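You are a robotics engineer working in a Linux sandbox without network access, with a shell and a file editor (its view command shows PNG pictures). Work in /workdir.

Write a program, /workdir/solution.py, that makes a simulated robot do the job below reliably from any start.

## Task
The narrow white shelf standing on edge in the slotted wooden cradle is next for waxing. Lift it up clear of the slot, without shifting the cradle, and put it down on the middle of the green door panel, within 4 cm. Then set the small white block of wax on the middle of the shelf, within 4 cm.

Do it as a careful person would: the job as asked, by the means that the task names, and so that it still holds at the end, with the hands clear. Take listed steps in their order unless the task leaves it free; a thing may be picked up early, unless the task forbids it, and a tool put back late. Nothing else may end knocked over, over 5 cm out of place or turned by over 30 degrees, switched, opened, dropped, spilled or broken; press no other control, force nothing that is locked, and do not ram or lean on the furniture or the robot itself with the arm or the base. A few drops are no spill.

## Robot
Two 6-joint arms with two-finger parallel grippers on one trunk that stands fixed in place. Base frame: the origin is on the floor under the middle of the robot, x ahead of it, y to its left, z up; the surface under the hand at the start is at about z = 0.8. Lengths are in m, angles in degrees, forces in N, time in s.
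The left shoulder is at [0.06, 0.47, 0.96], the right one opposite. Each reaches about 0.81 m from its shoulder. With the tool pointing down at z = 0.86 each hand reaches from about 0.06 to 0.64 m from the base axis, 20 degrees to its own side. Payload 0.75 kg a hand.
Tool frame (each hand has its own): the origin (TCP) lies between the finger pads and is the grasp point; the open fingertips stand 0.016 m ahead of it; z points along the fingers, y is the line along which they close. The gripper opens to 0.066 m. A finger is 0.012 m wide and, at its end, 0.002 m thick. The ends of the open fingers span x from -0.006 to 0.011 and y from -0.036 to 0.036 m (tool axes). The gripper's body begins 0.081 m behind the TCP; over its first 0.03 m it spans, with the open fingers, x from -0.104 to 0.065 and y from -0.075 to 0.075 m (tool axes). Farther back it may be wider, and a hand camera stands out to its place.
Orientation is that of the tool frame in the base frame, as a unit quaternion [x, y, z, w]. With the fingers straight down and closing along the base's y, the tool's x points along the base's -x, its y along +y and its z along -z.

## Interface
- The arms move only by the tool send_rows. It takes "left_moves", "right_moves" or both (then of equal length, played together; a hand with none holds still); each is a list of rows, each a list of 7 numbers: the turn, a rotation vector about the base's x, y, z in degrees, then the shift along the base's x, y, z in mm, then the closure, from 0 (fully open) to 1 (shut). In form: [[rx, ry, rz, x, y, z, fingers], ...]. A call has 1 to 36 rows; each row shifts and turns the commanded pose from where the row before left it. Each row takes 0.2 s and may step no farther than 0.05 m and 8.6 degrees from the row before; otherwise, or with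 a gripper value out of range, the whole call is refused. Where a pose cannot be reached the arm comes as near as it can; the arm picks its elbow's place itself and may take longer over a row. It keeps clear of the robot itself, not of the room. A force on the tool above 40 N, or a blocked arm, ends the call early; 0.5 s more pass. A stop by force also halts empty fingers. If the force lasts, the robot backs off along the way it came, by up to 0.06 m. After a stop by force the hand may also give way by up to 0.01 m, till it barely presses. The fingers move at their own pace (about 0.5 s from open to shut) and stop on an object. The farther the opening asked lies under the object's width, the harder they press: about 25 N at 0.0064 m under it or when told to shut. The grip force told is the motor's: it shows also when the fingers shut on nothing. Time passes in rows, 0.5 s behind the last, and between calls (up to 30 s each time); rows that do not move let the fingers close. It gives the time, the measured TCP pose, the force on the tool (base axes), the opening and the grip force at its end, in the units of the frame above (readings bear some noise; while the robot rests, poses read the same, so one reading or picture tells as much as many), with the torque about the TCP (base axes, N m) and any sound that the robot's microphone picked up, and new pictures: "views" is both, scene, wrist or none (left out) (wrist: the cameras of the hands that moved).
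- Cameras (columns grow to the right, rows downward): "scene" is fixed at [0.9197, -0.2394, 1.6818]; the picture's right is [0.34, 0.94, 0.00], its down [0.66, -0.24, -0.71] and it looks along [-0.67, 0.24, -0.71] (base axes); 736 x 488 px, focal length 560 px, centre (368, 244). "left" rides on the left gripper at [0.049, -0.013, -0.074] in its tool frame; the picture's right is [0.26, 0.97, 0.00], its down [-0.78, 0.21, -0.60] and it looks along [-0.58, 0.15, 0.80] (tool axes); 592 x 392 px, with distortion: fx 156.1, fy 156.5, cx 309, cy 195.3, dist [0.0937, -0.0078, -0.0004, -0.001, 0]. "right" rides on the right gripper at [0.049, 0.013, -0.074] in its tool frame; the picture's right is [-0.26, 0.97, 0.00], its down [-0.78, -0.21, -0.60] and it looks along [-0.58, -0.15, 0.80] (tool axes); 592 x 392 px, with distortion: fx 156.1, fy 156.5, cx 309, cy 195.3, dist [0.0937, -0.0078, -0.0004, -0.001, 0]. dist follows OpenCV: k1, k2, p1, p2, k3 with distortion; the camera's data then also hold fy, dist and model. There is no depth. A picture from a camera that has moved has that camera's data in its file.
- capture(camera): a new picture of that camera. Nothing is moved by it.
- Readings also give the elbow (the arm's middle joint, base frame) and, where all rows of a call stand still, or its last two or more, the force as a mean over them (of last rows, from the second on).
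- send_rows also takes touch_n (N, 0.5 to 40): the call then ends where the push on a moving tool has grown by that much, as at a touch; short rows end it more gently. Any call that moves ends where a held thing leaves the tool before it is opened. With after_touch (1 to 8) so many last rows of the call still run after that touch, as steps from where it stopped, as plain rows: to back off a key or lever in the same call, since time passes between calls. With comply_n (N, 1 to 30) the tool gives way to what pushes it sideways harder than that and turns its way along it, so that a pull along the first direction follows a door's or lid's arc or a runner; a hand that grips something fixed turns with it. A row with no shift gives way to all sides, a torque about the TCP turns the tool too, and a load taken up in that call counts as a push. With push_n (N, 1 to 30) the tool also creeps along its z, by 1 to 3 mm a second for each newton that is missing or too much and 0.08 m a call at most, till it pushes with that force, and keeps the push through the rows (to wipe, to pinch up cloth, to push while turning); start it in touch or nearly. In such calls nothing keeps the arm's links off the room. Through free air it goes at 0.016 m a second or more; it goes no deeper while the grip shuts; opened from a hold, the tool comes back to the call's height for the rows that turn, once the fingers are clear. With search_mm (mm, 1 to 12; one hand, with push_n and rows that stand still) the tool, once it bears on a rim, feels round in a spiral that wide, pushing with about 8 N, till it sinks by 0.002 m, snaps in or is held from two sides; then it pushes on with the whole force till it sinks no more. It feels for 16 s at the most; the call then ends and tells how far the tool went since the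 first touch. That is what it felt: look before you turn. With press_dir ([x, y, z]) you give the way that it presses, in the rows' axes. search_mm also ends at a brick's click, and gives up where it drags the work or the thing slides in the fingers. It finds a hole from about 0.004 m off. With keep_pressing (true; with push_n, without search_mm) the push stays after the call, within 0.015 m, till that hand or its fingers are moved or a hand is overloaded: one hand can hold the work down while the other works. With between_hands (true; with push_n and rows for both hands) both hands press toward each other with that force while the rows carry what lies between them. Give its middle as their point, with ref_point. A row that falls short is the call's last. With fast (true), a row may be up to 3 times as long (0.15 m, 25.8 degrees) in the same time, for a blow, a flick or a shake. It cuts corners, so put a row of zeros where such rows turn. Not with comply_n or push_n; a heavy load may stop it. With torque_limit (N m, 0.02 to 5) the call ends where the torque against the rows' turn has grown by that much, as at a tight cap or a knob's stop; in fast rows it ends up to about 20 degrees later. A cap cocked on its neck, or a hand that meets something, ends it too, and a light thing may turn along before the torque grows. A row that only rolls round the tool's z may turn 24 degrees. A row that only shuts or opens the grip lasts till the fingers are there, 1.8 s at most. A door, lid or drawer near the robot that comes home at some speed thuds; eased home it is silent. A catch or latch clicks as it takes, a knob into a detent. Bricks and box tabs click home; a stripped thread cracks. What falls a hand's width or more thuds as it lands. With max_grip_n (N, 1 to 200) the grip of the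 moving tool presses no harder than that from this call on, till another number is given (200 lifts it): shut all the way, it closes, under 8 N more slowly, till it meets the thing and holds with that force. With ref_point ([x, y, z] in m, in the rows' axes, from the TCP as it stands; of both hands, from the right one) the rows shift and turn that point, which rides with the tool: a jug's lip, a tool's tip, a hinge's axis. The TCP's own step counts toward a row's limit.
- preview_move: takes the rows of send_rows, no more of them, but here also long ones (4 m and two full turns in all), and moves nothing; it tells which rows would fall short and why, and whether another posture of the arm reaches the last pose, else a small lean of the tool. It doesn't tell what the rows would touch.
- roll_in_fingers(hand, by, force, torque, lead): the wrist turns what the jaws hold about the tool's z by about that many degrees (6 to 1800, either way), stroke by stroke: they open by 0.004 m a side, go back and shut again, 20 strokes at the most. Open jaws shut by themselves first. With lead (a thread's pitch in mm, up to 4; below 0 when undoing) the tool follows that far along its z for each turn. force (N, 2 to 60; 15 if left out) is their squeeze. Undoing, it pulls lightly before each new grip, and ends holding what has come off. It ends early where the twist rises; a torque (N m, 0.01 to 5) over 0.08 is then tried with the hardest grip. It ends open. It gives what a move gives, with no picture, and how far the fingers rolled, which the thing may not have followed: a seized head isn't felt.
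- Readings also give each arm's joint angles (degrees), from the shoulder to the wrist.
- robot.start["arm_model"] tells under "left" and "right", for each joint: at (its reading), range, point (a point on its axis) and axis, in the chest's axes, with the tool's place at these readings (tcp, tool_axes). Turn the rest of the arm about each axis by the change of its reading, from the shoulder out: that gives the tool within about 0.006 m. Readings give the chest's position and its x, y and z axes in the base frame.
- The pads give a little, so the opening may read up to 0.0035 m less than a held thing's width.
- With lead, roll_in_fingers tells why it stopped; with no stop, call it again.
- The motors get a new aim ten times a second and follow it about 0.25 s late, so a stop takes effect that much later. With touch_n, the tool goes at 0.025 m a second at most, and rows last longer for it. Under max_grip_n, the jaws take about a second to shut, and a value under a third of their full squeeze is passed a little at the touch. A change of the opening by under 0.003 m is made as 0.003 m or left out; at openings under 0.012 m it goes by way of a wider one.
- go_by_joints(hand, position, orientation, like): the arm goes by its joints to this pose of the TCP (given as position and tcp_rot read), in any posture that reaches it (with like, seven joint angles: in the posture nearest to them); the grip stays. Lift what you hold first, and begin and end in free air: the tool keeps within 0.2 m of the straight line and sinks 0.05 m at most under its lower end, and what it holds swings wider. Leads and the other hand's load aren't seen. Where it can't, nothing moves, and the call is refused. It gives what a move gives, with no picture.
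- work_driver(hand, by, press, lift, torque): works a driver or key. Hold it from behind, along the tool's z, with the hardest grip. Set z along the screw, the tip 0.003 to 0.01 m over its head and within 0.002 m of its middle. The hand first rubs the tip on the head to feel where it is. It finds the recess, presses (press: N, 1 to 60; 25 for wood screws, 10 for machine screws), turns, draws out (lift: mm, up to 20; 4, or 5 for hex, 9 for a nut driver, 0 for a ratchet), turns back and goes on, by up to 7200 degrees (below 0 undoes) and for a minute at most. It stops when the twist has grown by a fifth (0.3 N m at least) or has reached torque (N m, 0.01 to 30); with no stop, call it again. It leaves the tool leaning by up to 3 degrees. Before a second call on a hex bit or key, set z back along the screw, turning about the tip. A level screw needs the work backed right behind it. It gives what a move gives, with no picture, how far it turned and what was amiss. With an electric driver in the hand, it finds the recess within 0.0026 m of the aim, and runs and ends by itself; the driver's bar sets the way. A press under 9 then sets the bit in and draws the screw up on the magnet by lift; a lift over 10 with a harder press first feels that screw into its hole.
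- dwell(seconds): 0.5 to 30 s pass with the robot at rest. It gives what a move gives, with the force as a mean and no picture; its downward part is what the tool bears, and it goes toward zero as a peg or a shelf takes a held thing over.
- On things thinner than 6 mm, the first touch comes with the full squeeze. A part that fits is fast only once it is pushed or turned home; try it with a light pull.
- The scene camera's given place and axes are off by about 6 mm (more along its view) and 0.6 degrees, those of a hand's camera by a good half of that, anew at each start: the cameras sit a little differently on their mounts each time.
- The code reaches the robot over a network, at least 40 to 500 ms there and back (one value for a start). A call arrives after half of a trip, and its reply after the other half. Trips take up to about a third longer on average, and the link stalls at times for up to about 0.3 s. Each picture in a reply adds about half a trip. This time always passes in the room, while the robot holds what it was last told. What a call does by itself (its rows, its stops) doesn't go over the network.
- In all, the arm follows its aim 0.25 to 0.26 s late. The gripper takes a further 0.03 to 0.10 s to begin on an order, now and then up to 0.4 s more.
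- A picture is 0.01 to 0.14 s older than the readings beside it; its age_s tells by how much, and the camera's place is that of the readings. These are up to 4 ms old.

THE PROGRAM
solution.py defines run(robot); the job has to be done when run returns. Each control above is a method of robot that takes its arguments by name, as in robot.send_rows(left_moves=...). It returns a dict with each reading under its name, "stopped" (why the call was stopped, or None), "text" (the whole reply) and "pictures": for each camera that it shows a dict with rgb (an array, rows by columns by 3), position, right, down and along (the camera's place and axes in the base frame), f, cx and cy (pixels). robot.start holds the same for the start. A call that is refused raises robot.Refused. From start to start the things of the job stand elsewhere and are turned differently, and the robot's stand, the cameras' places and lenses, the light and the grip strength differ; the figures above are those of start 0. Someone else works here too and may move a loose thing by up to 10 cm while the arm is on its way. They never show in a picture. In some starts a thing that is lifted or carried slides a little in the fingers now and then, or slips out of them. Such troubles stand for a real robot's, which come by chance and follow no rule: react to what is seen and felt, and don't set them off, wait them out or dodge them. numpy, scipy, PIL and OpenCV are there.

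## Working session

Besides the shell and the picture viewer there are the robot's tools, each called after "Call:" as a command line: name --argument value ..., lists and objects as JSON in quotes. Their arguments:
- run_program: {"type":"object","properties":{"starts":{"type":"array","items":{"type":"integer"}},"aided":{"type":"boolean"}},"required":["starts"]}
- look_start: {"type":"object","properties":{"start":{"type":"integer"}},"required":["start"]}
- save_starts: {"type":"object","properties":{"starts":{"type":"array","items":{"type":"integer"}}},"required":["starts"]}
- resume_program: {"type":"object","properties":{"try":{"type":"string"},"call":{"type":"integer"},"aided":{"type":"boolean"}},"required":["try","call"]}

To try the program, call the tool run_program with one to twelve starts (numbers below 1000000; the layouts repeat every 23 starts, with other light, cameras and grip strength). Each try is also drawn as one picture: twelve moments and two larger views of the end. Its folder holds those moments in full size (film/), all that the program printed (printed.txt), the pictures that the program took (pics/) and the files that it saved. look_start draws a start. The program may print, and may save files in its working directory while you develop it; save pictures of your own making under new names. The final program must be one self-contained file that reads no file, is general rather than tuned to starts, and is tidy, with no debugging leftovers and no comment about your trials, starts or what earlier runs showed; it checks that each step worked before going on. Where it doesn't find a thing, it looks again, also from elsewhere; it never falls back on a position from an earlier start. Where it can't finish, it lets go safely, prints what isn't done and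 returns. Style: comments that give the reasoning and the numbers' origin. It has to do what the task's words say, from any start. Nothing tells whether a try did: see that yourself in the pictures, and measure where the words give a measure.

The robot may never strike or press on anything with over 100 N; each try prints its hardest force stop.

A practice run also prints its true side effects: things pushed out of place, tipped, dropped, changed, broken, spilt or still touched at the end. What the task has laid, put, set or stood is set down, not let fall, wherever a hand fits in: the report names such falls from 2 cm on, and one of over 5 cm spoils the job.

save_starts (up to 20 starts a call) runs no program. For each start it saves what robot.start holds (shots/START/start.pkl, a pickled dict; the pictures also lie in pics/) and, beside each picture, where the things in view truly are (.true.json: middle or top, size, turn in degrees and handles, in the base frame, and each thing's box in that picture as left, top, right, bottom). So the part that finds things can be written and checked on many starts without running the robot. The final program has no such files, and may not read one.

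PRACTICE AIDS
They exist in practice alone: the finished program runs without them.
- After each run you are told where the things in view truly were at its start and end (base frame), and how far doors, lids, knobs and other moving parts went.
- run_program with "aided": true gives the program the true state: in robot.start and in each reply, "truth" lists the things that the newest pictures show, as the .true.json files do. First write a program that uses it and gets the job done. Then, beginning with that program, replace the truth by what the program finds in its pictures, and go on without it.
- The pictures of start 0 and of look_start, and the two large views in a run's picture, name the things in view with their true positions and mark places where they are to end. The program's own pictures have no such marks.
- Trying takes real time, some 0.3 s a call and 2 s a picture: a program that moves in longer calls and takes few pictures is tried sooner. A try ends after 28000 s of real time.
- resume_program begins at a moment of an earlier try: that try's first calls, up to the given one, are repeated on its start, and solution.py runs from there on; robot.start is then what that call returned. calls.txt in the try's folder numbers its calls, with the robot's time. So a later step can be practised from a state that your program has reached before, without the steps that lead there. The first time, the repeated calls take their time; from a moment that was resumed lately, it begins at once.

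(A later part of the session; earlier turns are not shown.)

View /workdir/runs/007_start3/film.png

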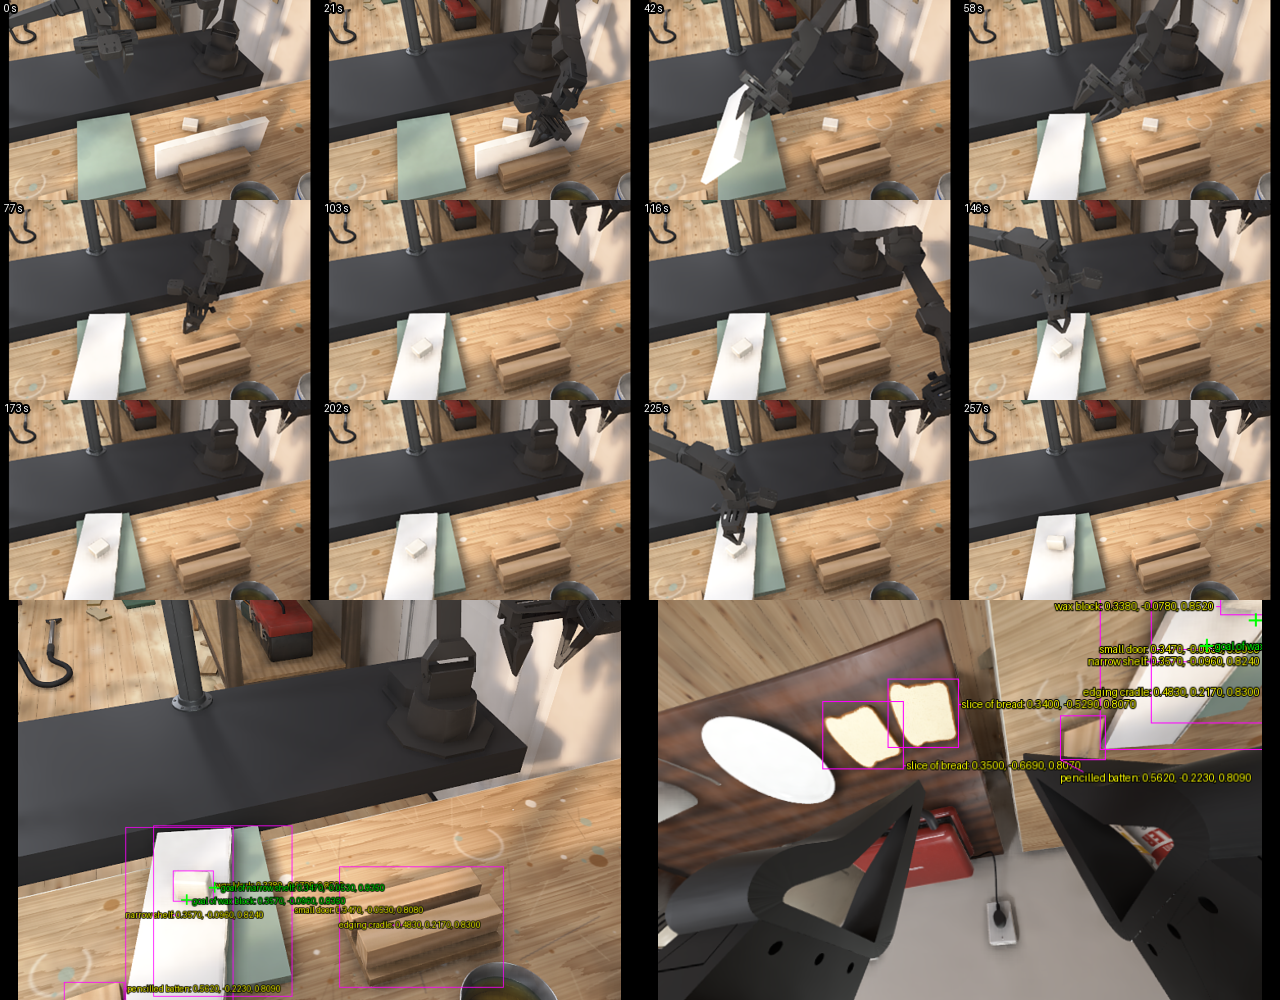

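```bash
cd /workdir; ls; ls dev runs; wc -l dev/main.py dev/tail.py; cat dev/main.py
```

```text
dev
pics
runs
shots
solution.py
start0
tab.py
dev:
build.sh
col.py
common.py
exp1.py
exp2.py
exp3.py
kin.py
main.py
show.py
t1.py
t2.py
t3.py
t4.py
t5.py
t6.py
t7.py
t8.py
tail.py
vis.py

runs:
003_start4
004_start1
004_start4
005_start0
005_start12
005_start13
005_start18
005_start19
005_start2
005_start3
005_start6
006_start18
006_start2
007_start1
007_start13
007_start21
007_start3
  899 dev/main.py
   41 dev/tail.py
  940 total
"""Lifts the shelf out of its cradle, lays it on the green door panel and sets the wax block on it.

The hands truly lie some degrees from where they are read, and the force readings are mostly
friction. So every step is steered by sight: box models of the things are fitted to the edges in
the pictures, together with the error of each camera's pose.
Lengths are in m and angles in degrees; only the spreads of the fits are in mm.
"""
import itertools

import cv2
import numpy as np
from scipy.optimize import least_squares
from scipy.spatial.transform import Rotation

UP = np.array([0.0, 0.0, 1.0])
TABLE_Z = 0.8


# ---------------------------------------------------------------- geometry

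def turn(vector):
    return Rotation.from_rotvec(vector, degrees=True).as_matrix()


def rotvec(matrix):
    return Rotation.from_matrix(matrix).as_rotvec(degrees=True)


def heading(angle):
    return turn(angle * UP)[:, 0]


def bearing(vector):
    return np.degrees(np.arctan2(vector[1], vector[0]))


def wrap(angle, period=360):
    return (angle + period / 2) % period - period / 2


def apart(a, b):
    """Distance seen from above."""
    return np.linalg.norm((a - b)[:2])


def ramp(x, zero, one):
    return np.clip((x - zero) / (one - zero), 0.0, 1.0)


class Box:
    """A thing as a box; size is along the columns of axes. band is the width of a strip on its +y side."""

    def __init__(self, centre, axes, size, colour=None, band=None):
        self.centre = np.array(centre, float)
        self.axes = axes
        self.size = np.array(size, float)
        self.colour = colour
        self.band = band

    def at(self, centre, axes=None):
        return Box(centre, self.axes if axes is None else axes, self.size, self.colour, self.band)

    def moved(self, step):
        """Shifted by step[:3] (mm) and turned about its middle by step[3:]."""
        return self.at(self.centre + step[:3] / 1000, turn(step[3:]) @ self.axes)

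    @property
    def yaw(self):
        return bearing(self.axes[:, 0])

    @property
    def extent(self):
        """Half its size along the base's axes."""
        return np.abs(self.axes) @ self.size / 2

    @property
    def top(self):
        return self.centre[2] + self.extent[2]

    def distance(self, points):
        """How far the points are from the box; below 0 inside it."""
        beyond = np.abs((points - self.centre) @ self.axes) - self.size / 2
        return np.linalg.norm(np.maximum(beyond, 0), axis=-1) + np.minimum(beyond.max(-1), 0)

    def hides(self, eye, points):
        """Which of the points lie behind this box as seen from eye (slab test)."""
        origin = (eye - self.centre) @ self.axes
        ray = (points - eye) @ self.axes + 1e-12
        a, b = (-self.size / 2 - origin) / ray, (self.size / 2 - origin) / ray
        enter, leave = np.minimum(a, b).max(-1), np.maximum(a, b).min(-1)
        return (enter < leave) & (enter < 1) & (leave > 0)

    def edge_points(self, spacing):
        """Points along the 12 edges in the box's axes, each with its piece of edge, the normals of the
        two faces that meet there, the way out of the box, and whether it is on the band."""
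        rows, unit = [], np.eye(3)
        for k, a, b in itertools.product(range(3), (-1, 1), (-1, 1)):
            first, second = a * unit[(k + 1) % 3], b * unit[(k + 2) % 3]
            count = max(1, round(self.size[k] / spacing))
            for s in (np.arange(count) + 0.5) / count - 0.5:
                point = (s * unit[k] + (first + second) / 2) * self.size
                rows.append((point, unit[k] * self.size[k] / count, first, second))
        points, along, first, second = np.swapaxes(np.array(rows), 0, 1)
        outward = first + second
        banded = (outward[:, 1] > 0) & (self.band is not None)
        if self.band is not None:
            points[banded] = points[banded] * [1, 1, self.band / self.size[2]] + [0, 0.002, 0]
            outward[banded, 1] = 0
        return points, along, first, second, outward, banded


# The things' sizes. The shelf's upper edge carries a strip that is 2 mm high and wider than the
# board; it is what a hand sees from above. The cradle's slot holds the shelf 18 mm over the table.
LEVEL = np.eye(3)
BOARD = Box([0, 0, TABLE_Z + 0.008], LEVEL, [0.32, 0.12, 0.016], "white")
STANDING = Box([0, 0, TABLE_Z + 0.078], turn([90, 0, 0]), BOARD.size, "white", band=0.0215)
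DOOR = Box([0, 0, TABLE_Z + 0.008], LEVEL, [0.296, 0.176, 0.016], "green")
WAX = Box([0, 0, TABLE_Z + 0.0125], LEVEL, [0.05, 0.04, 0.025], "white")
# The plate that the arms stand on ends 0.18 m ahead and is 3 cm higher than the table.
PLATE = Box([-0.02, 0, TABLE_Z - 0.02], LEVEL, [0.4, 1.4, 0.1])
# The part of the table that is searched: corners (x, y).
BENCH = np.array([0.2, -0.4]), np.array([0.66, 0.55])


def cradle_of(shelf):
    """The cradle under a standing shelf: its cheeks and its wider foot."""
    axes, middle = turn(shelf.yaw * UP), shelf.centre[:2]
    return [Box([*middle, TABLE_Z + 0.03], axes, [0.2, 0.08, 0.06]),
            Box([*middle, TABLE_Z + 0.009], axes, [0.2, 0.12, 0.018])]


# ---------------------------------------------------------------- sight

class Drift:
    """How far a camera or hand truly is from where it is read: a shift (mm) and a turn."""

    def __init__(self, mm, degrees):
        self.spread = np.repeat([float(mm), float(degrees)], 3)
        self.set(np.zeros(6))

    def set(self, value):
        self.value, self.shift, self.twist = value, value[:3] / 1000, turn(value[3:])


class View:
    """A picture with its camera. For a hand's camera, tool is the hand's pose as read."""

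    def __init__(self, picture, drift, tool=None):
        self.drift = drift
        self.told_eye = np.array(picture["position"], float)
        self.told_axes = np.column_stack([picture[key] for key in ("right", "down", "along")])
        self.focal = np.array([picture["f"], picture.get("fy", picture["f"])])
        self.middle = np.array([picture["cx"], picture["cy"]]) - 0.5
        self.dist = picture.get("dist", np.zeros(5))
        self.pivot, self.fingers = self.told_eye, []
        if tool is not None:
            # A hand errs mostly by a turn about its TCP. Its open fingers are two blocks in the
            # camera's axes, from 3 mm inside their pads outward and from just past their tips back.
            self.pivot, axes = tool
            self.fingers = [Box((self.pivot + axes @ [-0.044, side, -0.042] - self.told_eye) @ self.told_axes,
                                self.told_axes.T @ axes, [0.112, 0.12, 0.12]) for side in (-0.09, 0.09)]

        # Colours are taken as logarithms and relative to the table's wood, which cancels the
        # camera's exposure and cast. White is about 0.4 cooler than wood, the door also greener.
        self.rgb = picture["rgb"].astype(np.float32)
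        self.sharp = cv2.GaussianBlur(self.rgb, (0, 0), 0.6)
        red, green, blue = np.moveaxis(np.log(cv2.GaussianBlur(self.rgb, (0, 0), 0.9) + 8), 2, 0)
        tint = np.dstack([(red + green + blue) / 3, red - blue, green - (red + blue) / 2])
        self.light, warm, green = np.moveaxis(tint - self.wood(tint), 2, 0)
        greenish = ramp(green - 0.09 * warm, 0.02, 0.06)
        self.maps = {"white": ramp(warm, -0.05, -0.35) * (1 - greenish) * ramp(self.light, -0.7, -0.3),
                     "green": ramp(warm, -0.15, -0.4) * greenish * ramp(self.light, -1.3, -0.9)}

    def wood(self, tint):
        """The tint of the table: of what lies in its plane, the warmest part that isn't dark."""
        x, y = np.mgrid[0.22:0.7:0.01, -0.4:0.6:0.01]
        pixels, inside = self.project(np.stack([x, y, np.full_like(x, TABLE_Z)], -1))
        tint = sample(tint, pixels)[inside] if inside.any() else tint.reshape(-1, 3)
        tint = tint[tint[:, 0] > np.percentile(tint[:, 0], 90) - 0.7]
        return np.median(tint[tint[:, 1] > np.percentile(tint[:, 1], 80) - 0.15], 0)

    @property
    def eye(self):
        return self.pivot + self.drift.shift + self.drift.twist @ (self.told_eye - self.pivot)

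    def local(self, points):
        return (points - self.eye) @ (self.drift.twist @ self.told_axes)

    def pixels(self, points):
        local = self.local(points)
        flat = local[..., :2] / np.maximum(local[..., 2:], 1e-3)
        r2 = np.minimum((flat ** 2).sum(-1, keepdims=True), 6.0)   # the lens model folds back beyond this
        k1, k2, p1, p2, _ = self.dist
        x, y = flat[..., :1], flat[..., 1:]
        bent = flat * (1 + k1 * r2 + k2 * r2 ** 2) + 2 * (p1 * y + p2 * x) * flat + r2 * np.array([p2, p1])
        return bent * self.focal + self.middle

    def project(self, points):
        """The points' pixels, and which of them are in the picture and not behind the fingers."""
        local, pixels = self.local(points), self.pixels(points)
        limit = np.array(self.rgb.shape[1::-1]) - 4
        inside = (local[..., 2] > 0.01) & (pixels > 3).all(-1) & (pixels < limit).all(-1)
        for finger in self.fingers:
            inside &= ~finger.hides(np.zeros(3), local)
        return pixels, inside

    def outline(self, centres, axes, shape, hidden_by):
        """For edge points (shape) of boxes at these poses: their pixels, outward normals, lengths in
        pixels (0 where unseen), and whether they are on the rim, where the colour has to change."""
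        points, along, first, second, outward = [x @ np.swapaxes(axes, -1, -2) for x in shape[:5]]
        points = points + centres[..., None, :]
        sight = self.eye - points
        faces = (first * sight).sum(-1) > 0, (second * sight).sum(-1) > 0
        pixels, seen = self.project(points)
        seen &= faces[0] | faces[1]
        for other in hidden_by:
            seen &= ~other.hides(self.eye, points)
        tangent = (self.pixels(points + 0.1 * along) - pixels) * 10
        length = np.linalg.norm(tangent, axis=-1) + 1e-9
        normal = np.stack([tangent[..., 1], -tangent[..., 0]], -1) / length[..., None]
        outward = self.pixels(points + 1e-3 * outward) - pixels
        normal *= np.where((normal * outward).sum(-1) < 0, -1, 1)[..., None]
        return pixels, normal, length * seen, (faces[0] != faces[1]) | shape[5]

    def step(self, colour, inner, outer):
        """How clearly an edge with this colour inside runs between the pixels, up to 1.
        "shade" is for white on white, where only the brightness changes."""
        if colour == "shade":
            change = np.abs(sample(self.light, inner) - sample(self.light, outer))
            return ramp(change, 0.02, 0.2) * ramp(np.minimum(sample(self.light, inner), sample(self.light, outer)), -1.2, -0.8)
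        return sample(self.maps[colour], inner) - sample(self.maps[colour], outer)


def sample(image, pixels):
    flat = pixels.reshape(-1, 2).astype(np.float32)
    count = len(flat)
    flat = np.resize(flat, (count // 1024 + 1, 1024, 2))   # remap takes at most 32767 a side
    values = cv2.remap(np.ascontiguousarray(image, np.float32), flat, None, cv2.INTER_LINEAR,
                       borderMode=cv2.BORDER_REPLICATE)
    return values.reshape(-1, *image.shape[2:])[:count].reshape(*pixels.shape[:-1], *image.shape[2:])


def edge_scores(view, box, centres, axes, gap, hidden_by):
    """For each pose: how many pixels of the box's edges show (felt up to gap pixels to either side),
    and how many are in view. The shaded edges inside the rim tell a block from a spot of paint."""
    shape = box.edge_points(max(box.size.max() / 16, 0.012))
    scores = []
    for i in range(0, len(centres), 2000):
        pixels, normal, length, rim = view.outline(centres[i:i + 2000], axes[i:i + 2000], shape, hidden_by)
        step = sum(view.step(box.colour, pixels - g * normal, pixels + g * normal) for g in (gap / 2, gap)) / 2
        inner, outer = pixels - gap / 2 * normal, pixels + gap / 2 * normal
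        crease = view.step("shade", inner, outer)
        if box.colour in view.maps:
            crease *= sample(view.maps[box.colour], inner)
        scores.append([(length * np.where(rim, step, crease)).sum(1), length.sum(1)])
    return np.concatenate(scores, axis=1)


def likeness(views, box, hidden_by=()):
    """The share of the box's edges that the views show; a box that is mostly out of sight counts low."""
    shown, seen = sum(edge_scores(v, box, box.centre[None], box.axes[None], 4, hidden_by)[:, 0] for v in views)
    return shown / (seen + 30)


def search(view, box, window, step, yaws, hidden_by=(), keep=1, allowed=None):
    """Tries the box at a grid of places and turns about the vertical; gives the best distinct poses."""
    low, high = window
    x, y = np.mgrid[low[0]:high[0]:step, low[1]:high[1]:step]
    centres = np.column_stack([x.ravel(), y.ravel(), np.full(x.size, box.centre[2])])
    pixels, likely = view.project(centres + UP * box.extent[2])
    if box.colour in view.maps:
        likely &= sample(cv2.dilate(view.maps[box.colour], np.ones((5, 5))), pixels) > 0.4
    if allowed is not None:
        likely &= allowed(centres)
    centres = centres[likely]
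    if not len(centres):
        return []
    gap = np.clip(step * view.focal[0] / np.median(np.linalg.norm(centres - view.eye, axis=1)), 3, 16)
    axes = np.tile(turn(np.outer(yaws, UP)) @ box.axes, (len(centres), 1, 1))
    centres = np.repeat(centres, len(yaws), 0)
    scores = edge_scores(view, box, centres, axes, gap, hidden_by)[0]
    found = []
    while len(found) < keep and scores.max() > 10:
        best = scores.argmax()
        found.append(box.at(centres[best], axes[best]))
        scores[np.linalg.norm(centres - centres[best], axis=1) < 0.03] = 0
    return found


def match_edges(view, box, reach, hidden_by):
    """Looks up to reach pixels to either side of the box's edges for the true ones. A wide reach
    trusts only the change of colour at the rim; a narrow one takes the sharpest step at any edge."""
    shape = box.edge_points(0.005)
    pixels, normal, length, rim = view.outline(box.centre, box.axes, shape, hidden_by)
    use = (length > 0) & (rim | (reach <= 3))
    points, pixels, normal, length = shape[0][use], pixels[use], normal[use], length[use]
    if not use.any():
        return points, pixels, normal, length, length
    offsets = np.arange(-reach, reach + 0.1, 0.5)
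    across = normal[:, None]
    line = pixels[:, None] + offsets[:, None] * across
    step = view.step(box.colour, line - 2 * across, line + 2 * across)
    if reach > 3:
        lit = sample(view.light, line + 3 * across) > -0.9   # an edge against the dark robot is the robot's
< truncated lines 355-635 >
...0.46, 1.1]), "right": np.array([0.34, -0.44, 1.1])}
OVERLOOK = [("left", np.array([0.36, 0.25, 1.1])), ("right", np.array([0.36, -0.15, 1.1])),
            ("left", np.array([0.28, 0.05, 1.1]))]
# The task allows 4 cm; the rest is for the error of the measurement.
CENTRED = 0.027
HELD = [12, 12, 12, 4, 4, 4]   # spread of a held shelf: the hand's drift, and sliding in the fingers


class Job:
    def __init__(self, robot):
        self.robot = robot
        self.hands = {name: Hand(robot, name) for name in SHOULDER}
        self.left, self.right = self.hands.values()
        self.scene_drift = Drift(6, 0.6)
        self.watching = False   # whether the right hand is at its lookout over the door
        self.door = self.shelf = None
        self.cradle = []
        self.to_do = ["the shelf is not on the middle of the door panel", "the wax is not on the middle of the shelf"]

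    # ---- looking

    def views(self):
        scene = View(self.robot.capture(camera="scene")["pictures"]["scene"], self.scene_drift)
        return [scene, self.right.look()] if self.watching else [scene]

    def rest(self, hand):
        self.watching &= hand is not self.right
        hand.travel(REST[hand.name], pointing(0, 0))

    def watch(self):
        """Puts the right hand where its camera sees the door from beside and above, clear of its
        own fingers and of the shelf's way."""
        if not self.watching:
            position = self.door.centre + [0.05, -0.22, 0.27]
            z = self.door.centre - [0.03, 0, 0] - position
            y = np.cross(z, [-1, 0, 0])
            axes = np.column_stack([np.cross(y, z), y, z])
            self.right.travel(position, axes / np.linalg.norm(axes, axis=0))
            self.watching = True

    def locate(self, name, finder, views=None):
        """Gives what finder finds in the views. Failing that, it looks again with the hands out of
        the way, and then from above with each of them."""
        found = finder(views or self.views())
        if not found:
            for hand in self.hands.values():
                self.rest(hand)
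            found = finder(self.views())
        for side, position in OVERLOOK:
            if not found:
                self.hands[side].travel(position, pointing(0, 0) @ turn([0, 15, 0]))
                found = finder([self.hands[side].look()])
                self.rest(self.hands[side])
        if not found:
            raise Unfinished(f"the {name} can't be found")
        return found

    @staticmethod
    def find_door(views, hidden_by=()):
        door, score = find(views, DOOR, BENCH, 0.015, np.arange(0, 180, 6), hidden_by)
        note("door", door, score)
        return door if score > 0.4 else None

    @staticmethod
    def find_standing_shelf(views):
        # Its faces take on the colour of the wood round them, so only about half its edges show.
        shelf, score = find(views, STANDING, BENCH, 0.01, np.arange(0, 180, 4))
        note("shelf", shelf, score)
        return shelf if score > 0.33 else None

    # ---- the shelf

    def take_shelf(self, shelf):
        """Lines the left hand up with the shelf and grips it. The light cradle would follow any
        error, so the hand looks three times on its way down, and all looks are fitted together."""
        hand = self.left
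        position, axes = carried(shelf, SHELF_GRIP)
        # From straight above and behind its near end, the strip shows in full against the wood.
        hand.travel(position + 0.13 * UP + 0.15 * shelf.axes[:, 0], axes)
        views = [hand.look()]
        shelf, score = find(views, shelf, around(shelf.centre, np.array([0.05, 0.01])), 0.004, np.arange(-10, 11, 2), cradle_of(shelf))
        note("wrist shelf", shelf, score)
        if score < 0.3:
            return False
        shelf, = fit(views, [shelf], [ON_TABLE], WIDE[2:], cradle_of(shelf))
        for height in (0.06, 0.012):
            position, axes = carried(shelf, SHELF_GRIP)
            miss = hand.move(position + height * UP, axes, 0.02, 0.003)
            views.append(hand.look())
            shelf, = fit(views, [shelf], [ON_TABLE], WIDE[1:], cradle_of(shelf))
            score = likeness(views[-1:], shelf, cradle_of(shelf))
            note("near shelf", shelf, score, miss, hand.drift.value)
            if miss > 0.008 or score < 0.25:
                return False
        self.cradle = cradle_of(shelf)
        miss = hand.move(*carried(shelf, SHELF_GRIP), 0.01, 0.0012, 5)
        note("at shelf", miss)
        if miss > 0.005:
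            return False
        hand.grip(0)
        return hand.holds(BOARD.size[2])

    def lift_shelf(self):
        """Draws the shelf straight up. The shoulder starts some degrees late under the load, which
        would swing the shelf in its slot; so each short step is aimed anew from where the hand is."""
        hand = self.left
        position, axes = hand.pose
        for _ in range(30):
            risen = hand.pose[0][2] - position[2]
            note("lift", (hand.pose[0] - position) * 1000, rotvec(hand.pose[1] @ axes.T))
            if risen > 0.055 or not hand.holds(BOARD.size[2]):   # the slot is 42 mm deep
                break
            hand.follow([(position + (risen + 0.007) * UP, axes)], 0.01)
            if hand.stopped and hand.holds(BOARD.size[2]):
                raise Unfinished("the shelf is stuck in its slot")
        return hand.holds(BOARD.size[2]) and hand.move(position + 0.12 * UP, axes, 0.015) < 0.03

    def carry_shelf(self, way, grip):
        """Takes the shelf to 7 cm over the door. It turns about the vertical and about its length
        alone, so that neither end dips."""
        hand = self.left
        hand.forget_drift()
        start, facing = hand.pose
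        end, axes = carried(way.sloped, grip)
        board = held(BOARD, grip, hand.pose)
        swing = wrap(way.sloped.yaw - board.yaw) * UP
        roll = rotvec(turn(-swing) @ axes @ facing.T)
        hand.follow([(start + s * (end + 0.07 * UP - start), turn(s * swing) @ turn(s * roll) @ facing)
                     for s in (0.25, 0.5, 0.75, 1)], 0.02)
        return hand.holds(BOARD.size[2]) and hand.move(end + 0.07 * UP, axes, 0.02) < 0.03

    def lower_shelf(self):
        """Carries the held shelf to the door and lays it down. Twice on the way down it measures
        where the shelf hangs, which takes in the hand's drift and any sliding in the fingers."""
        hand, grip = self.left, SHELF_GRIP
        way = plan_laying(self.door, [PLATE, *self.cradle])
        if not self.carry_shelf(way, grip):
            return False
        for height in (0.02, -0.003):
            views = self.views()
            self.door, board = fit(views, [self.door, held(BOARD, grip, hand.pose)], [ON_TABLE, HELD], WIDE[1:])
            scores = likeness(views, self.door, [board]), likeness(views, board)
            grip = grip_of(board, hand.pose)
            note("held", self.door, board, scores, grip[0] * 1000, rotvec(grip[1] @ SHELF_GRIP[1].T))
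            way = Laying(self.door, way.direction, way.side)
            position, axes = carried(way.sloped, grip)
            miss = hand.move(position + height * UP, axes, 0.01, 0.004, 2)
            note("lower", miss)
            if not hand.holds(BOARD.size[2]):
                return False
        # Opened slowly, the lower finger stays under the shelf and lets it down without a slide.
        hand.grip(OPENING, rows=12)
        position, axes = hand.pose
        low, out = way.way_out(position)
        hand.move(low, axes, 0.005, 0.004, 2)
        hand.move(out, axes, 0.006, tries=1)
        hand.move(out + 0.14 * UP, axes)
        self.shelf = way.flat
        return True

    def measure_shelf(self):
        """Finds the shelf lying on the door, and tells how far it is from the door's middle."""
        self.watch()
        views = self.views()
        shelf, score = find(views, self.shelf, around(self.door.centre, 0.1), 0.01, np.arange(-30, 31, 5))
        if score > 0.3:
            self.door, shelf = fit(views, [self.door, shelf], [[10, 10, 0, 0, 0, 4], ON_TABLE], WIDE)
            score = likeness(views, shelf)
        note("flat", self.door, shelf, score)
        if score < 0.4:
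            raise Unfinished("the shelf is not seen lying on the door panel")
        self.shelf = shelf
        return views

    def lay_shelf(self):
        start = [View(self.robot.start["pictures"]["scene"], self.scene_drift)]
        self.door = self.locate("door panel", self.find_door, start)
        self.watch()
        for _ in range(5):
            shelf = self.locate("shelf", self.find_standing_shelf)
            self.watch()
            if self.take_shelf(shelf):
                views = self.views()
                self.door, = fit(views, [self.door], [ON_TABLE], WIDE)
                note("door again", self.door, likeness(views, self.door), self.right.drift.value)
                if self.lift_shelf() and self.lower_shelf():
                    self.rest(self.left)
                    return
            self.back_off(self.left)
        raise Unfinished("the shelf could not be carried to the door panel")

    def back_off(self, hand):
        hand.grip(OPENING)
        position, axes = hand.pose
        hand.move(position + 0.1 * UP, axes)
        self.rest(hand)

    # ---- the wax

    def find_wax(self, views):
        """The wax on the table, on the door or on the shelf."""
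        def within(box, margin):
            return lambda centres: (np.abs((centres - box.centre) @ box.axes)[:, :2] < box.size[:2] / 2 + margin).all(1)

        on_shelf, by_shelf, by_door = within(self.shelf, -0.015), within(self.shelf, 0.015), within(self.door, 0.01)
        levels = [(TABLE_Z, "white", lambda c: ~by_door(c) & ~by_shelf(c)),
                  (self.door.top, "white", lambda c: by_door(c) & ~by_shelf(c)),
                  (self.shelf.top, "shade", on_shelf)]
        found = []
        for height, colour, allowed in levels:
            box = Box([0, 0, height + WAX.size[2] / 2], LEVEL, WAX.size, colour)
            hidden_by = [self.shelf, self.cradle[0]]
            found.append(find(views, box, BENCH, 0.006, np.arange(0, 180, 15), hidden_by, allowed))
        note("wax", found)
        wax, score = max(found, key=lambda pair: pair[1])
        return wax if score > 0.45 else None

    def take_wax(self, hand, wax, direction, tilt):
        """Nears the wax along the fingers, where the camera keeps it in view, and grips it.
        Gives up where it is not found at its place any more."""
        swivel, views = direction - wax.yaw, []

        def grip_pose(back):
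            axes = pointing(wax.yaw + swivel, tilt)
            return wax.centre + UP * (WAX_GRIP_HEIGHT - wax.size[2] / 2) - back * axes[:, 2], axes

        for back, leeway in ((0.11, 0.04), (0.05, 0.02), (0.0, 0.012)):
            if not views:
                hand.travel(*grip_pose(back))
            elif hand.move(*grip_pose(back), 0.012, 0.003, 2) > 0.01:
                return False
            views.append(hand.look())
            seen, score = find(views[-1:], wax, around(wax.centre, leeway), leeway / 10, np.arange(-20, 21, 5), self.cradle)
            note("wrist wax", back, seen, score)
            if score < 0.2:
                return False
            wax, = fit(views, [seen], [ON_TABLE], WIDE[2:], self.cradle)
            note("   fitted", wax, likeness(views[-1:], wax), hand.drift.value)
        if hand.miss(*grip_pose(0)) > 0.003:
            hand.move(*grip_pose(0), 0.01, tries=1)
        hand.grip(0)
        width = wax.size[0] if abs(wrap(swivel, 180)) > 45 else wax.size[1]
        if not hand.holds(width):
            return False
        position, axes = hand.pose
        hand.move(position + 0.11 * UP, axes, 0.02)
        return hand.holds(width)

    def set_down_wax(self, hand, position, tilt):
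        """position is the TCP's. The fingers open only when the wax stands."""
        axes, width = pointing(bearing(position - SHOULDER[hand.name]), tilt), hand.width
        hand.forget_drift()
        for height, pace in ((0.085, 0.025), (0.02, 0.015)):
            if hand.move(position + height * UP, axes, pace) > 0.03 or not hand.holds(width):
                return False
        miss = hand.move(position - 0.003 * UP, axes, 0.006, 0.004, 2)
        note("set", miss)
        hand.grip(OPENING)
        position, axes = hand.pose
        hand.move(position - 0.04 * axes[:, 2] + 0.01 * UP, axes, 0.015, tries=1)
        return True

    def handover_place(self, hand, wax, tilt, obstacles):
        """A free place on the table for the other hand to take the wax from: as near to the shelf as
        this hand gets, and between the wax and the door, where the table is known to be."""
        xs = np.linspace(*sorted([wax.centre[0], self.door.centre[0]]), 5)
        places = [np.array([x, y, TABLE_Z + WAX_GRIP_HEIGHT]) for x in xs
                  for y in np.linspace(wax.centre[1], self.door.centre[1], 30)]
        for place in sorted(places, key=lambda p: apart(p, self.shelf.centre)):
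            axes = pointing(bearing(place - SHOULDER[hand.name]), tilt)
            if (min(box.distance(place) for box in obstacles) > 0.06 and clearance(place, axes, obstacles) > 0.015
                    and posture_cost(hand.name, place + 0.06 * UP, axes) < 0.5):
                return place
        raise Unfinished("neither arm reaches both the wax and the shelf")

    def set_wax(self, views):
        for _ in range(8):
            wax = self.locate("wax", self.find_wax, views)
            if wax.centre[2] > self.shelf.top and apart(wax.centre, self.shelf.centre) < CENTRED:
                return
            goal = np.array([*self.shelf.centre[:2], self.shelf.top + WAX_GRIP_HEIGHT])
            obstacles = [PLATE, *self.cradle] + [box for box in (self.door, self.shelf) if box.top > wax.centre[2] - 0.01]
            name, direction, tilt, reaches = plan_wax(wax, goal, obstacles)
            note("plan", name, direction, tilt, reaches)
            hand = self.hands[name]
            if not reaches:
                goal = self.handover_place(hand, wax, tilt, obstacles)
            self.watching &= hand is not self.right
            if self.take_wax(hand, wax, direction, tilt):
                self.set_down_wax(hand, goal, tilt)
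            self.back_off(hand)
            views = self.measure_shelf()
        raise Unfinished("the wax could not be set down")

    def do(self):
        self.lay_shelf()
        views = self.measure_shelf()
        if apart(self.shelf.centre, self.door.centre) < 0.04:
            self.to_do.pop(0)
        self.set_wax(views)
        self.to_do.pop()


def note(*things):
    pass


def run(robot):
    job = Job(robot)
    try:
        job.do()
    except (Unfinished, robot.Refused) as reason:
        print(f"Stopped: {reason}.")
    for missing in job.to_do:
        print(f"Not done: {missing}.")
```

```bash
cd /workdir; cat dev/tail.py dev/build.sh dev/common.py dev/t1.py dev/t2.py dev/t5.py dev/t8.py
```

```text
# ======== development harness
import pickle, sys, time, traceback
_out = []
def _fmt(x):
    if isinstance(x, Box):
        tilt = np.degrees(np.arcsin(np.clip(x.axes[2, :2], -1, 1)))
        return "<%.3f %.3f %.3f y%.1f t%.1f,%.1f>" % (*x.centre, x.yaw, *tilt)
    if isinstance(x, np.ndarray): return "[" + " ".join("%.1f" % v for v in x.ravel()) + "]"
    if isinstance(x, (float, np.floating)): return "%.4g" % x
    if isinstance(x, (list, tuple)): return "(" + ", ".join(map(_fmt, x)) + ")"
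    return str(x)
def note(*things):
    _out.append(" ".join(map(_fmt, things)))
class _Proxy:
    def __init__(s, robot):
        s.r = robot; s.start = robot.start; s.Refused = robot.Refused; s.log = [("start", robot.start)]; s.n = 0; s.th = {}
    def _call(s, name, kw):
        f = sys._getframe(2); names = []
        while f and len(names) < 12: names.append(f.f_code.co_name); f = f.f_back
        tag = next((n for n in names if n not in ("send", "follow", "move", "travel", "grip", "look", "views")), "")
        r = getattr(s.r, name)(**kw); s.n += 1; s.log.append((tag, dict(r, call=kw)))
        if r.get("stopped"): note("  !! STOP", s.n, tag, r["stopped"])
        if name == "capture" and "truth" in r:
            new = {t["name"]: (*t["centre"], t.get("yaw"), t.get("tilt")) for t in r["truth"] if t["name"] in ("narrow shelf", "small door", "wax block", "edging cradle") and "centre" in t}
            ch = {k: v for k, v in new.items() if s.th.get(k) != v}; s.th.update(new)
            if ch: _out.append("      T%d %s" % (s.n, " ".join("%s%s" % (k.split()[k != "wax block"], list(v)) for k, v in ch.items())))
        if name == "send_rows":
            h = "left" if "left_moves" in kw else "right"
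            _out.append("        #%d %s %s t%.0f p%s w%.4f F%s" % (s.n, tag, h, r["t"], r[h + "_position"], r[h + "_width"], r[h + "_contact_force"]))
        return r
    def __getattr__(s, name): return lambda **kw: s._call(name, kw)
_run = run
def run(robot):
    p = _Proxy(robot)
    try: _run(p)
    except Exception:
        note(traceback.format_exc()); print("EXCEPTION")
    finally:
        open("my.txt", "w").write("\n".join(_out) + "\n"); pickle.dump(p.log, open("log.pkl", "wb"))
cd /workdir/dev; cat main.py tail.py > ../solution.py; python3 -c "import ast;ast.parse(open('/workdir/solution.py').read())"
import json,pickle,numpy as np,cv2
def load(i):
    s=pickle.load(open(f'/workdir/shots/{i}/start.pkl','rb'))
    th={}
    for c in ('scene','left','right'):
        for t in json.load(open(f'/workdir/shots/{i}/pics/000_{c}.true.json'))['things']: th.setdefault(t['name'],t)
    return s,th
def ray(p,u,v):
    d=p['along']+p['right']*(u-p['cx'])/p['f']+p['down']*(v-p['cy'])/p['f']
    return p['position'],d/np.linalg.norm(d)
def tri(obs):
    A=np.zeros((3,3));b=np.zeros(3)
    for i,u,v in obs:
        o,d=ray(load(i)[0]['pictures']['scene'],u,v)
        M=np.eye(3)-np.outer(d,d);A+=M;b+=M@o
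    return np.linalg.solve(A,b)
def logpics(run):
    log=pickle.load(open(f'/workdir/runs/{run}/log.pkl','rb'))
    out=[];th={};last=None
    for tag,r in log:
        for t in r.get('truth',[]): th[t['name']]=t
        if 'left_position' in r: last=r
        for c,p in r.get('pictures',{}).items(): out.append((tag,c,p,dict(th),last))
    return out
def montage(ims,path,cols=3,labels=None):
    h=max(i.shape[0] for i in ims);w=max(i.shape[1] for i in ims)
    M=np.zeros((h*((len(ims)+cols-1)//cols),w*cols,3),np.uint8)
    for k,i in enumerate(ims):
        i=np.ascontiguousarray(i).copy()
        if i.ndim==2: i=np.dstack([i]*3)
        if labels: cv2.putText(i,str(labels[k]),(4,16),0,.55,(255,0,0),2)
        M[k//cols*h:k//cols*h+i.shape[0],k%cols*w:k%cols*w+i.shape[1]]=i
    cv2.imwrite(path,M[...,::-1])
from common import *; from main import *; import time,sys
np.set_printoptions(suppress=True,precision=1,linewidth=200,floatmode='fixed',sign=' ')
def tbox(t):
    c=np.array(t['centre']); R=turn([0,0,t['yaw']])
    if t['name']=='narrow shelf': return STANDING.at(c,R@STANDING.axes) if t.get('tilt',0)<45 else BOARD.at(c,R)
    return (DOOR if t['name']=='small door' else WAX).at(c,R)
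def tool(r,c): return np.array(r[c+'_position']),Rotation.from_quat(r[c+'_tcp_rot']).as_matrix()
def wview(p,r,c,d): return View(p,d,None if c=='scene' else tool(r,c))
def draw(v,boxes,k=1,hid=()):
    im=cv2.resize(v.rgb.astype(np.uint8),None,fx=k,fy=k,interpolation=cv2.INTER_CUBIC)
    for b in boxes:
        px,n,l,rim=v.outline(b.centre,b.axes,b.edge_points(.005),hid)
        for p in px[l>0]: cv2.circle(im,tuple(((p+.5)*k-.5).round().astype(int).tolist()),1 if k>1 else 0,(255,0,0),-1)
    return im
from t1 import *
for i in range(40):
    s,th=load(i); v=View(s['pictures']['scene'],Drift(6,.6)); o=f'{i:2}'
    for n,M,step,ya in(('narrow shelf',STANDING,.01,4),('small door',DOOR,.015,6),('wax block',WAX,.006,15)):
        t0=time.time()
        T=tbox(th[n]); S=tbox(th['narrow shelf']); hid=[*cradle_of(S),S] if n=='wax block' else []
        f,sc=find([v],M,BENCH,step,np.arange(0,180,ya),hid)
        f2,sc2=find([v],M,BENCH,step,np.arange(0,180,ya),hid,lambda c:np.linalg.norm(c-T.centre,axis=1)>(.05 if n=='wax block' else .17))
        o+=f' | {(f.centre-T.centre)[:2]*1000} {wrap(f.yaw-T.yaw,180):5.1f} sc {sc:.2f} 2nd {sc2:.2f} {time.time()-t0:.1f}s'
        if n=='wax block' and f2: o+=str(f2.centre[:2]*100)
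    print(o,flush=True)
from t1 import *
import re
ims=[];lb=[]
for run in sys.argv[3:]:
    L=logpics(run)
    for t,c,p,th,r in L:
        if re.search(sys.argv[1],t+' '+c): ims.append(p['rgb']); lb.append(f'{run} {t} {c} {r["t"]:.0f}')
n=int(sys.argv[2]); print(len(ims))
montage(ims[:n],'/tmp/a.png',3,lb[:n])
from t1 import *
log=pickle.load(open(f'/workdir/runs/{sys.argv[1]}/log.pkl','rb'))
h=sys.argv[4] if len(sys.argv)>4 else 'left'
for n,(t,r) in enumerate(log):
    if int(sys.argv[2])<=n<=int(sys.argv[3]) and h+'_position' in r:
        P,R=tool(r,h); print(n,t,(P*1000).round(),'d %.3f'%np.linalg.norm(P-.2*R[:,2]-SHOULDER[h]),r[h+'_joint angles'],r[h+'_contact_force'],r['text'].split('\n')[0][:100])
```

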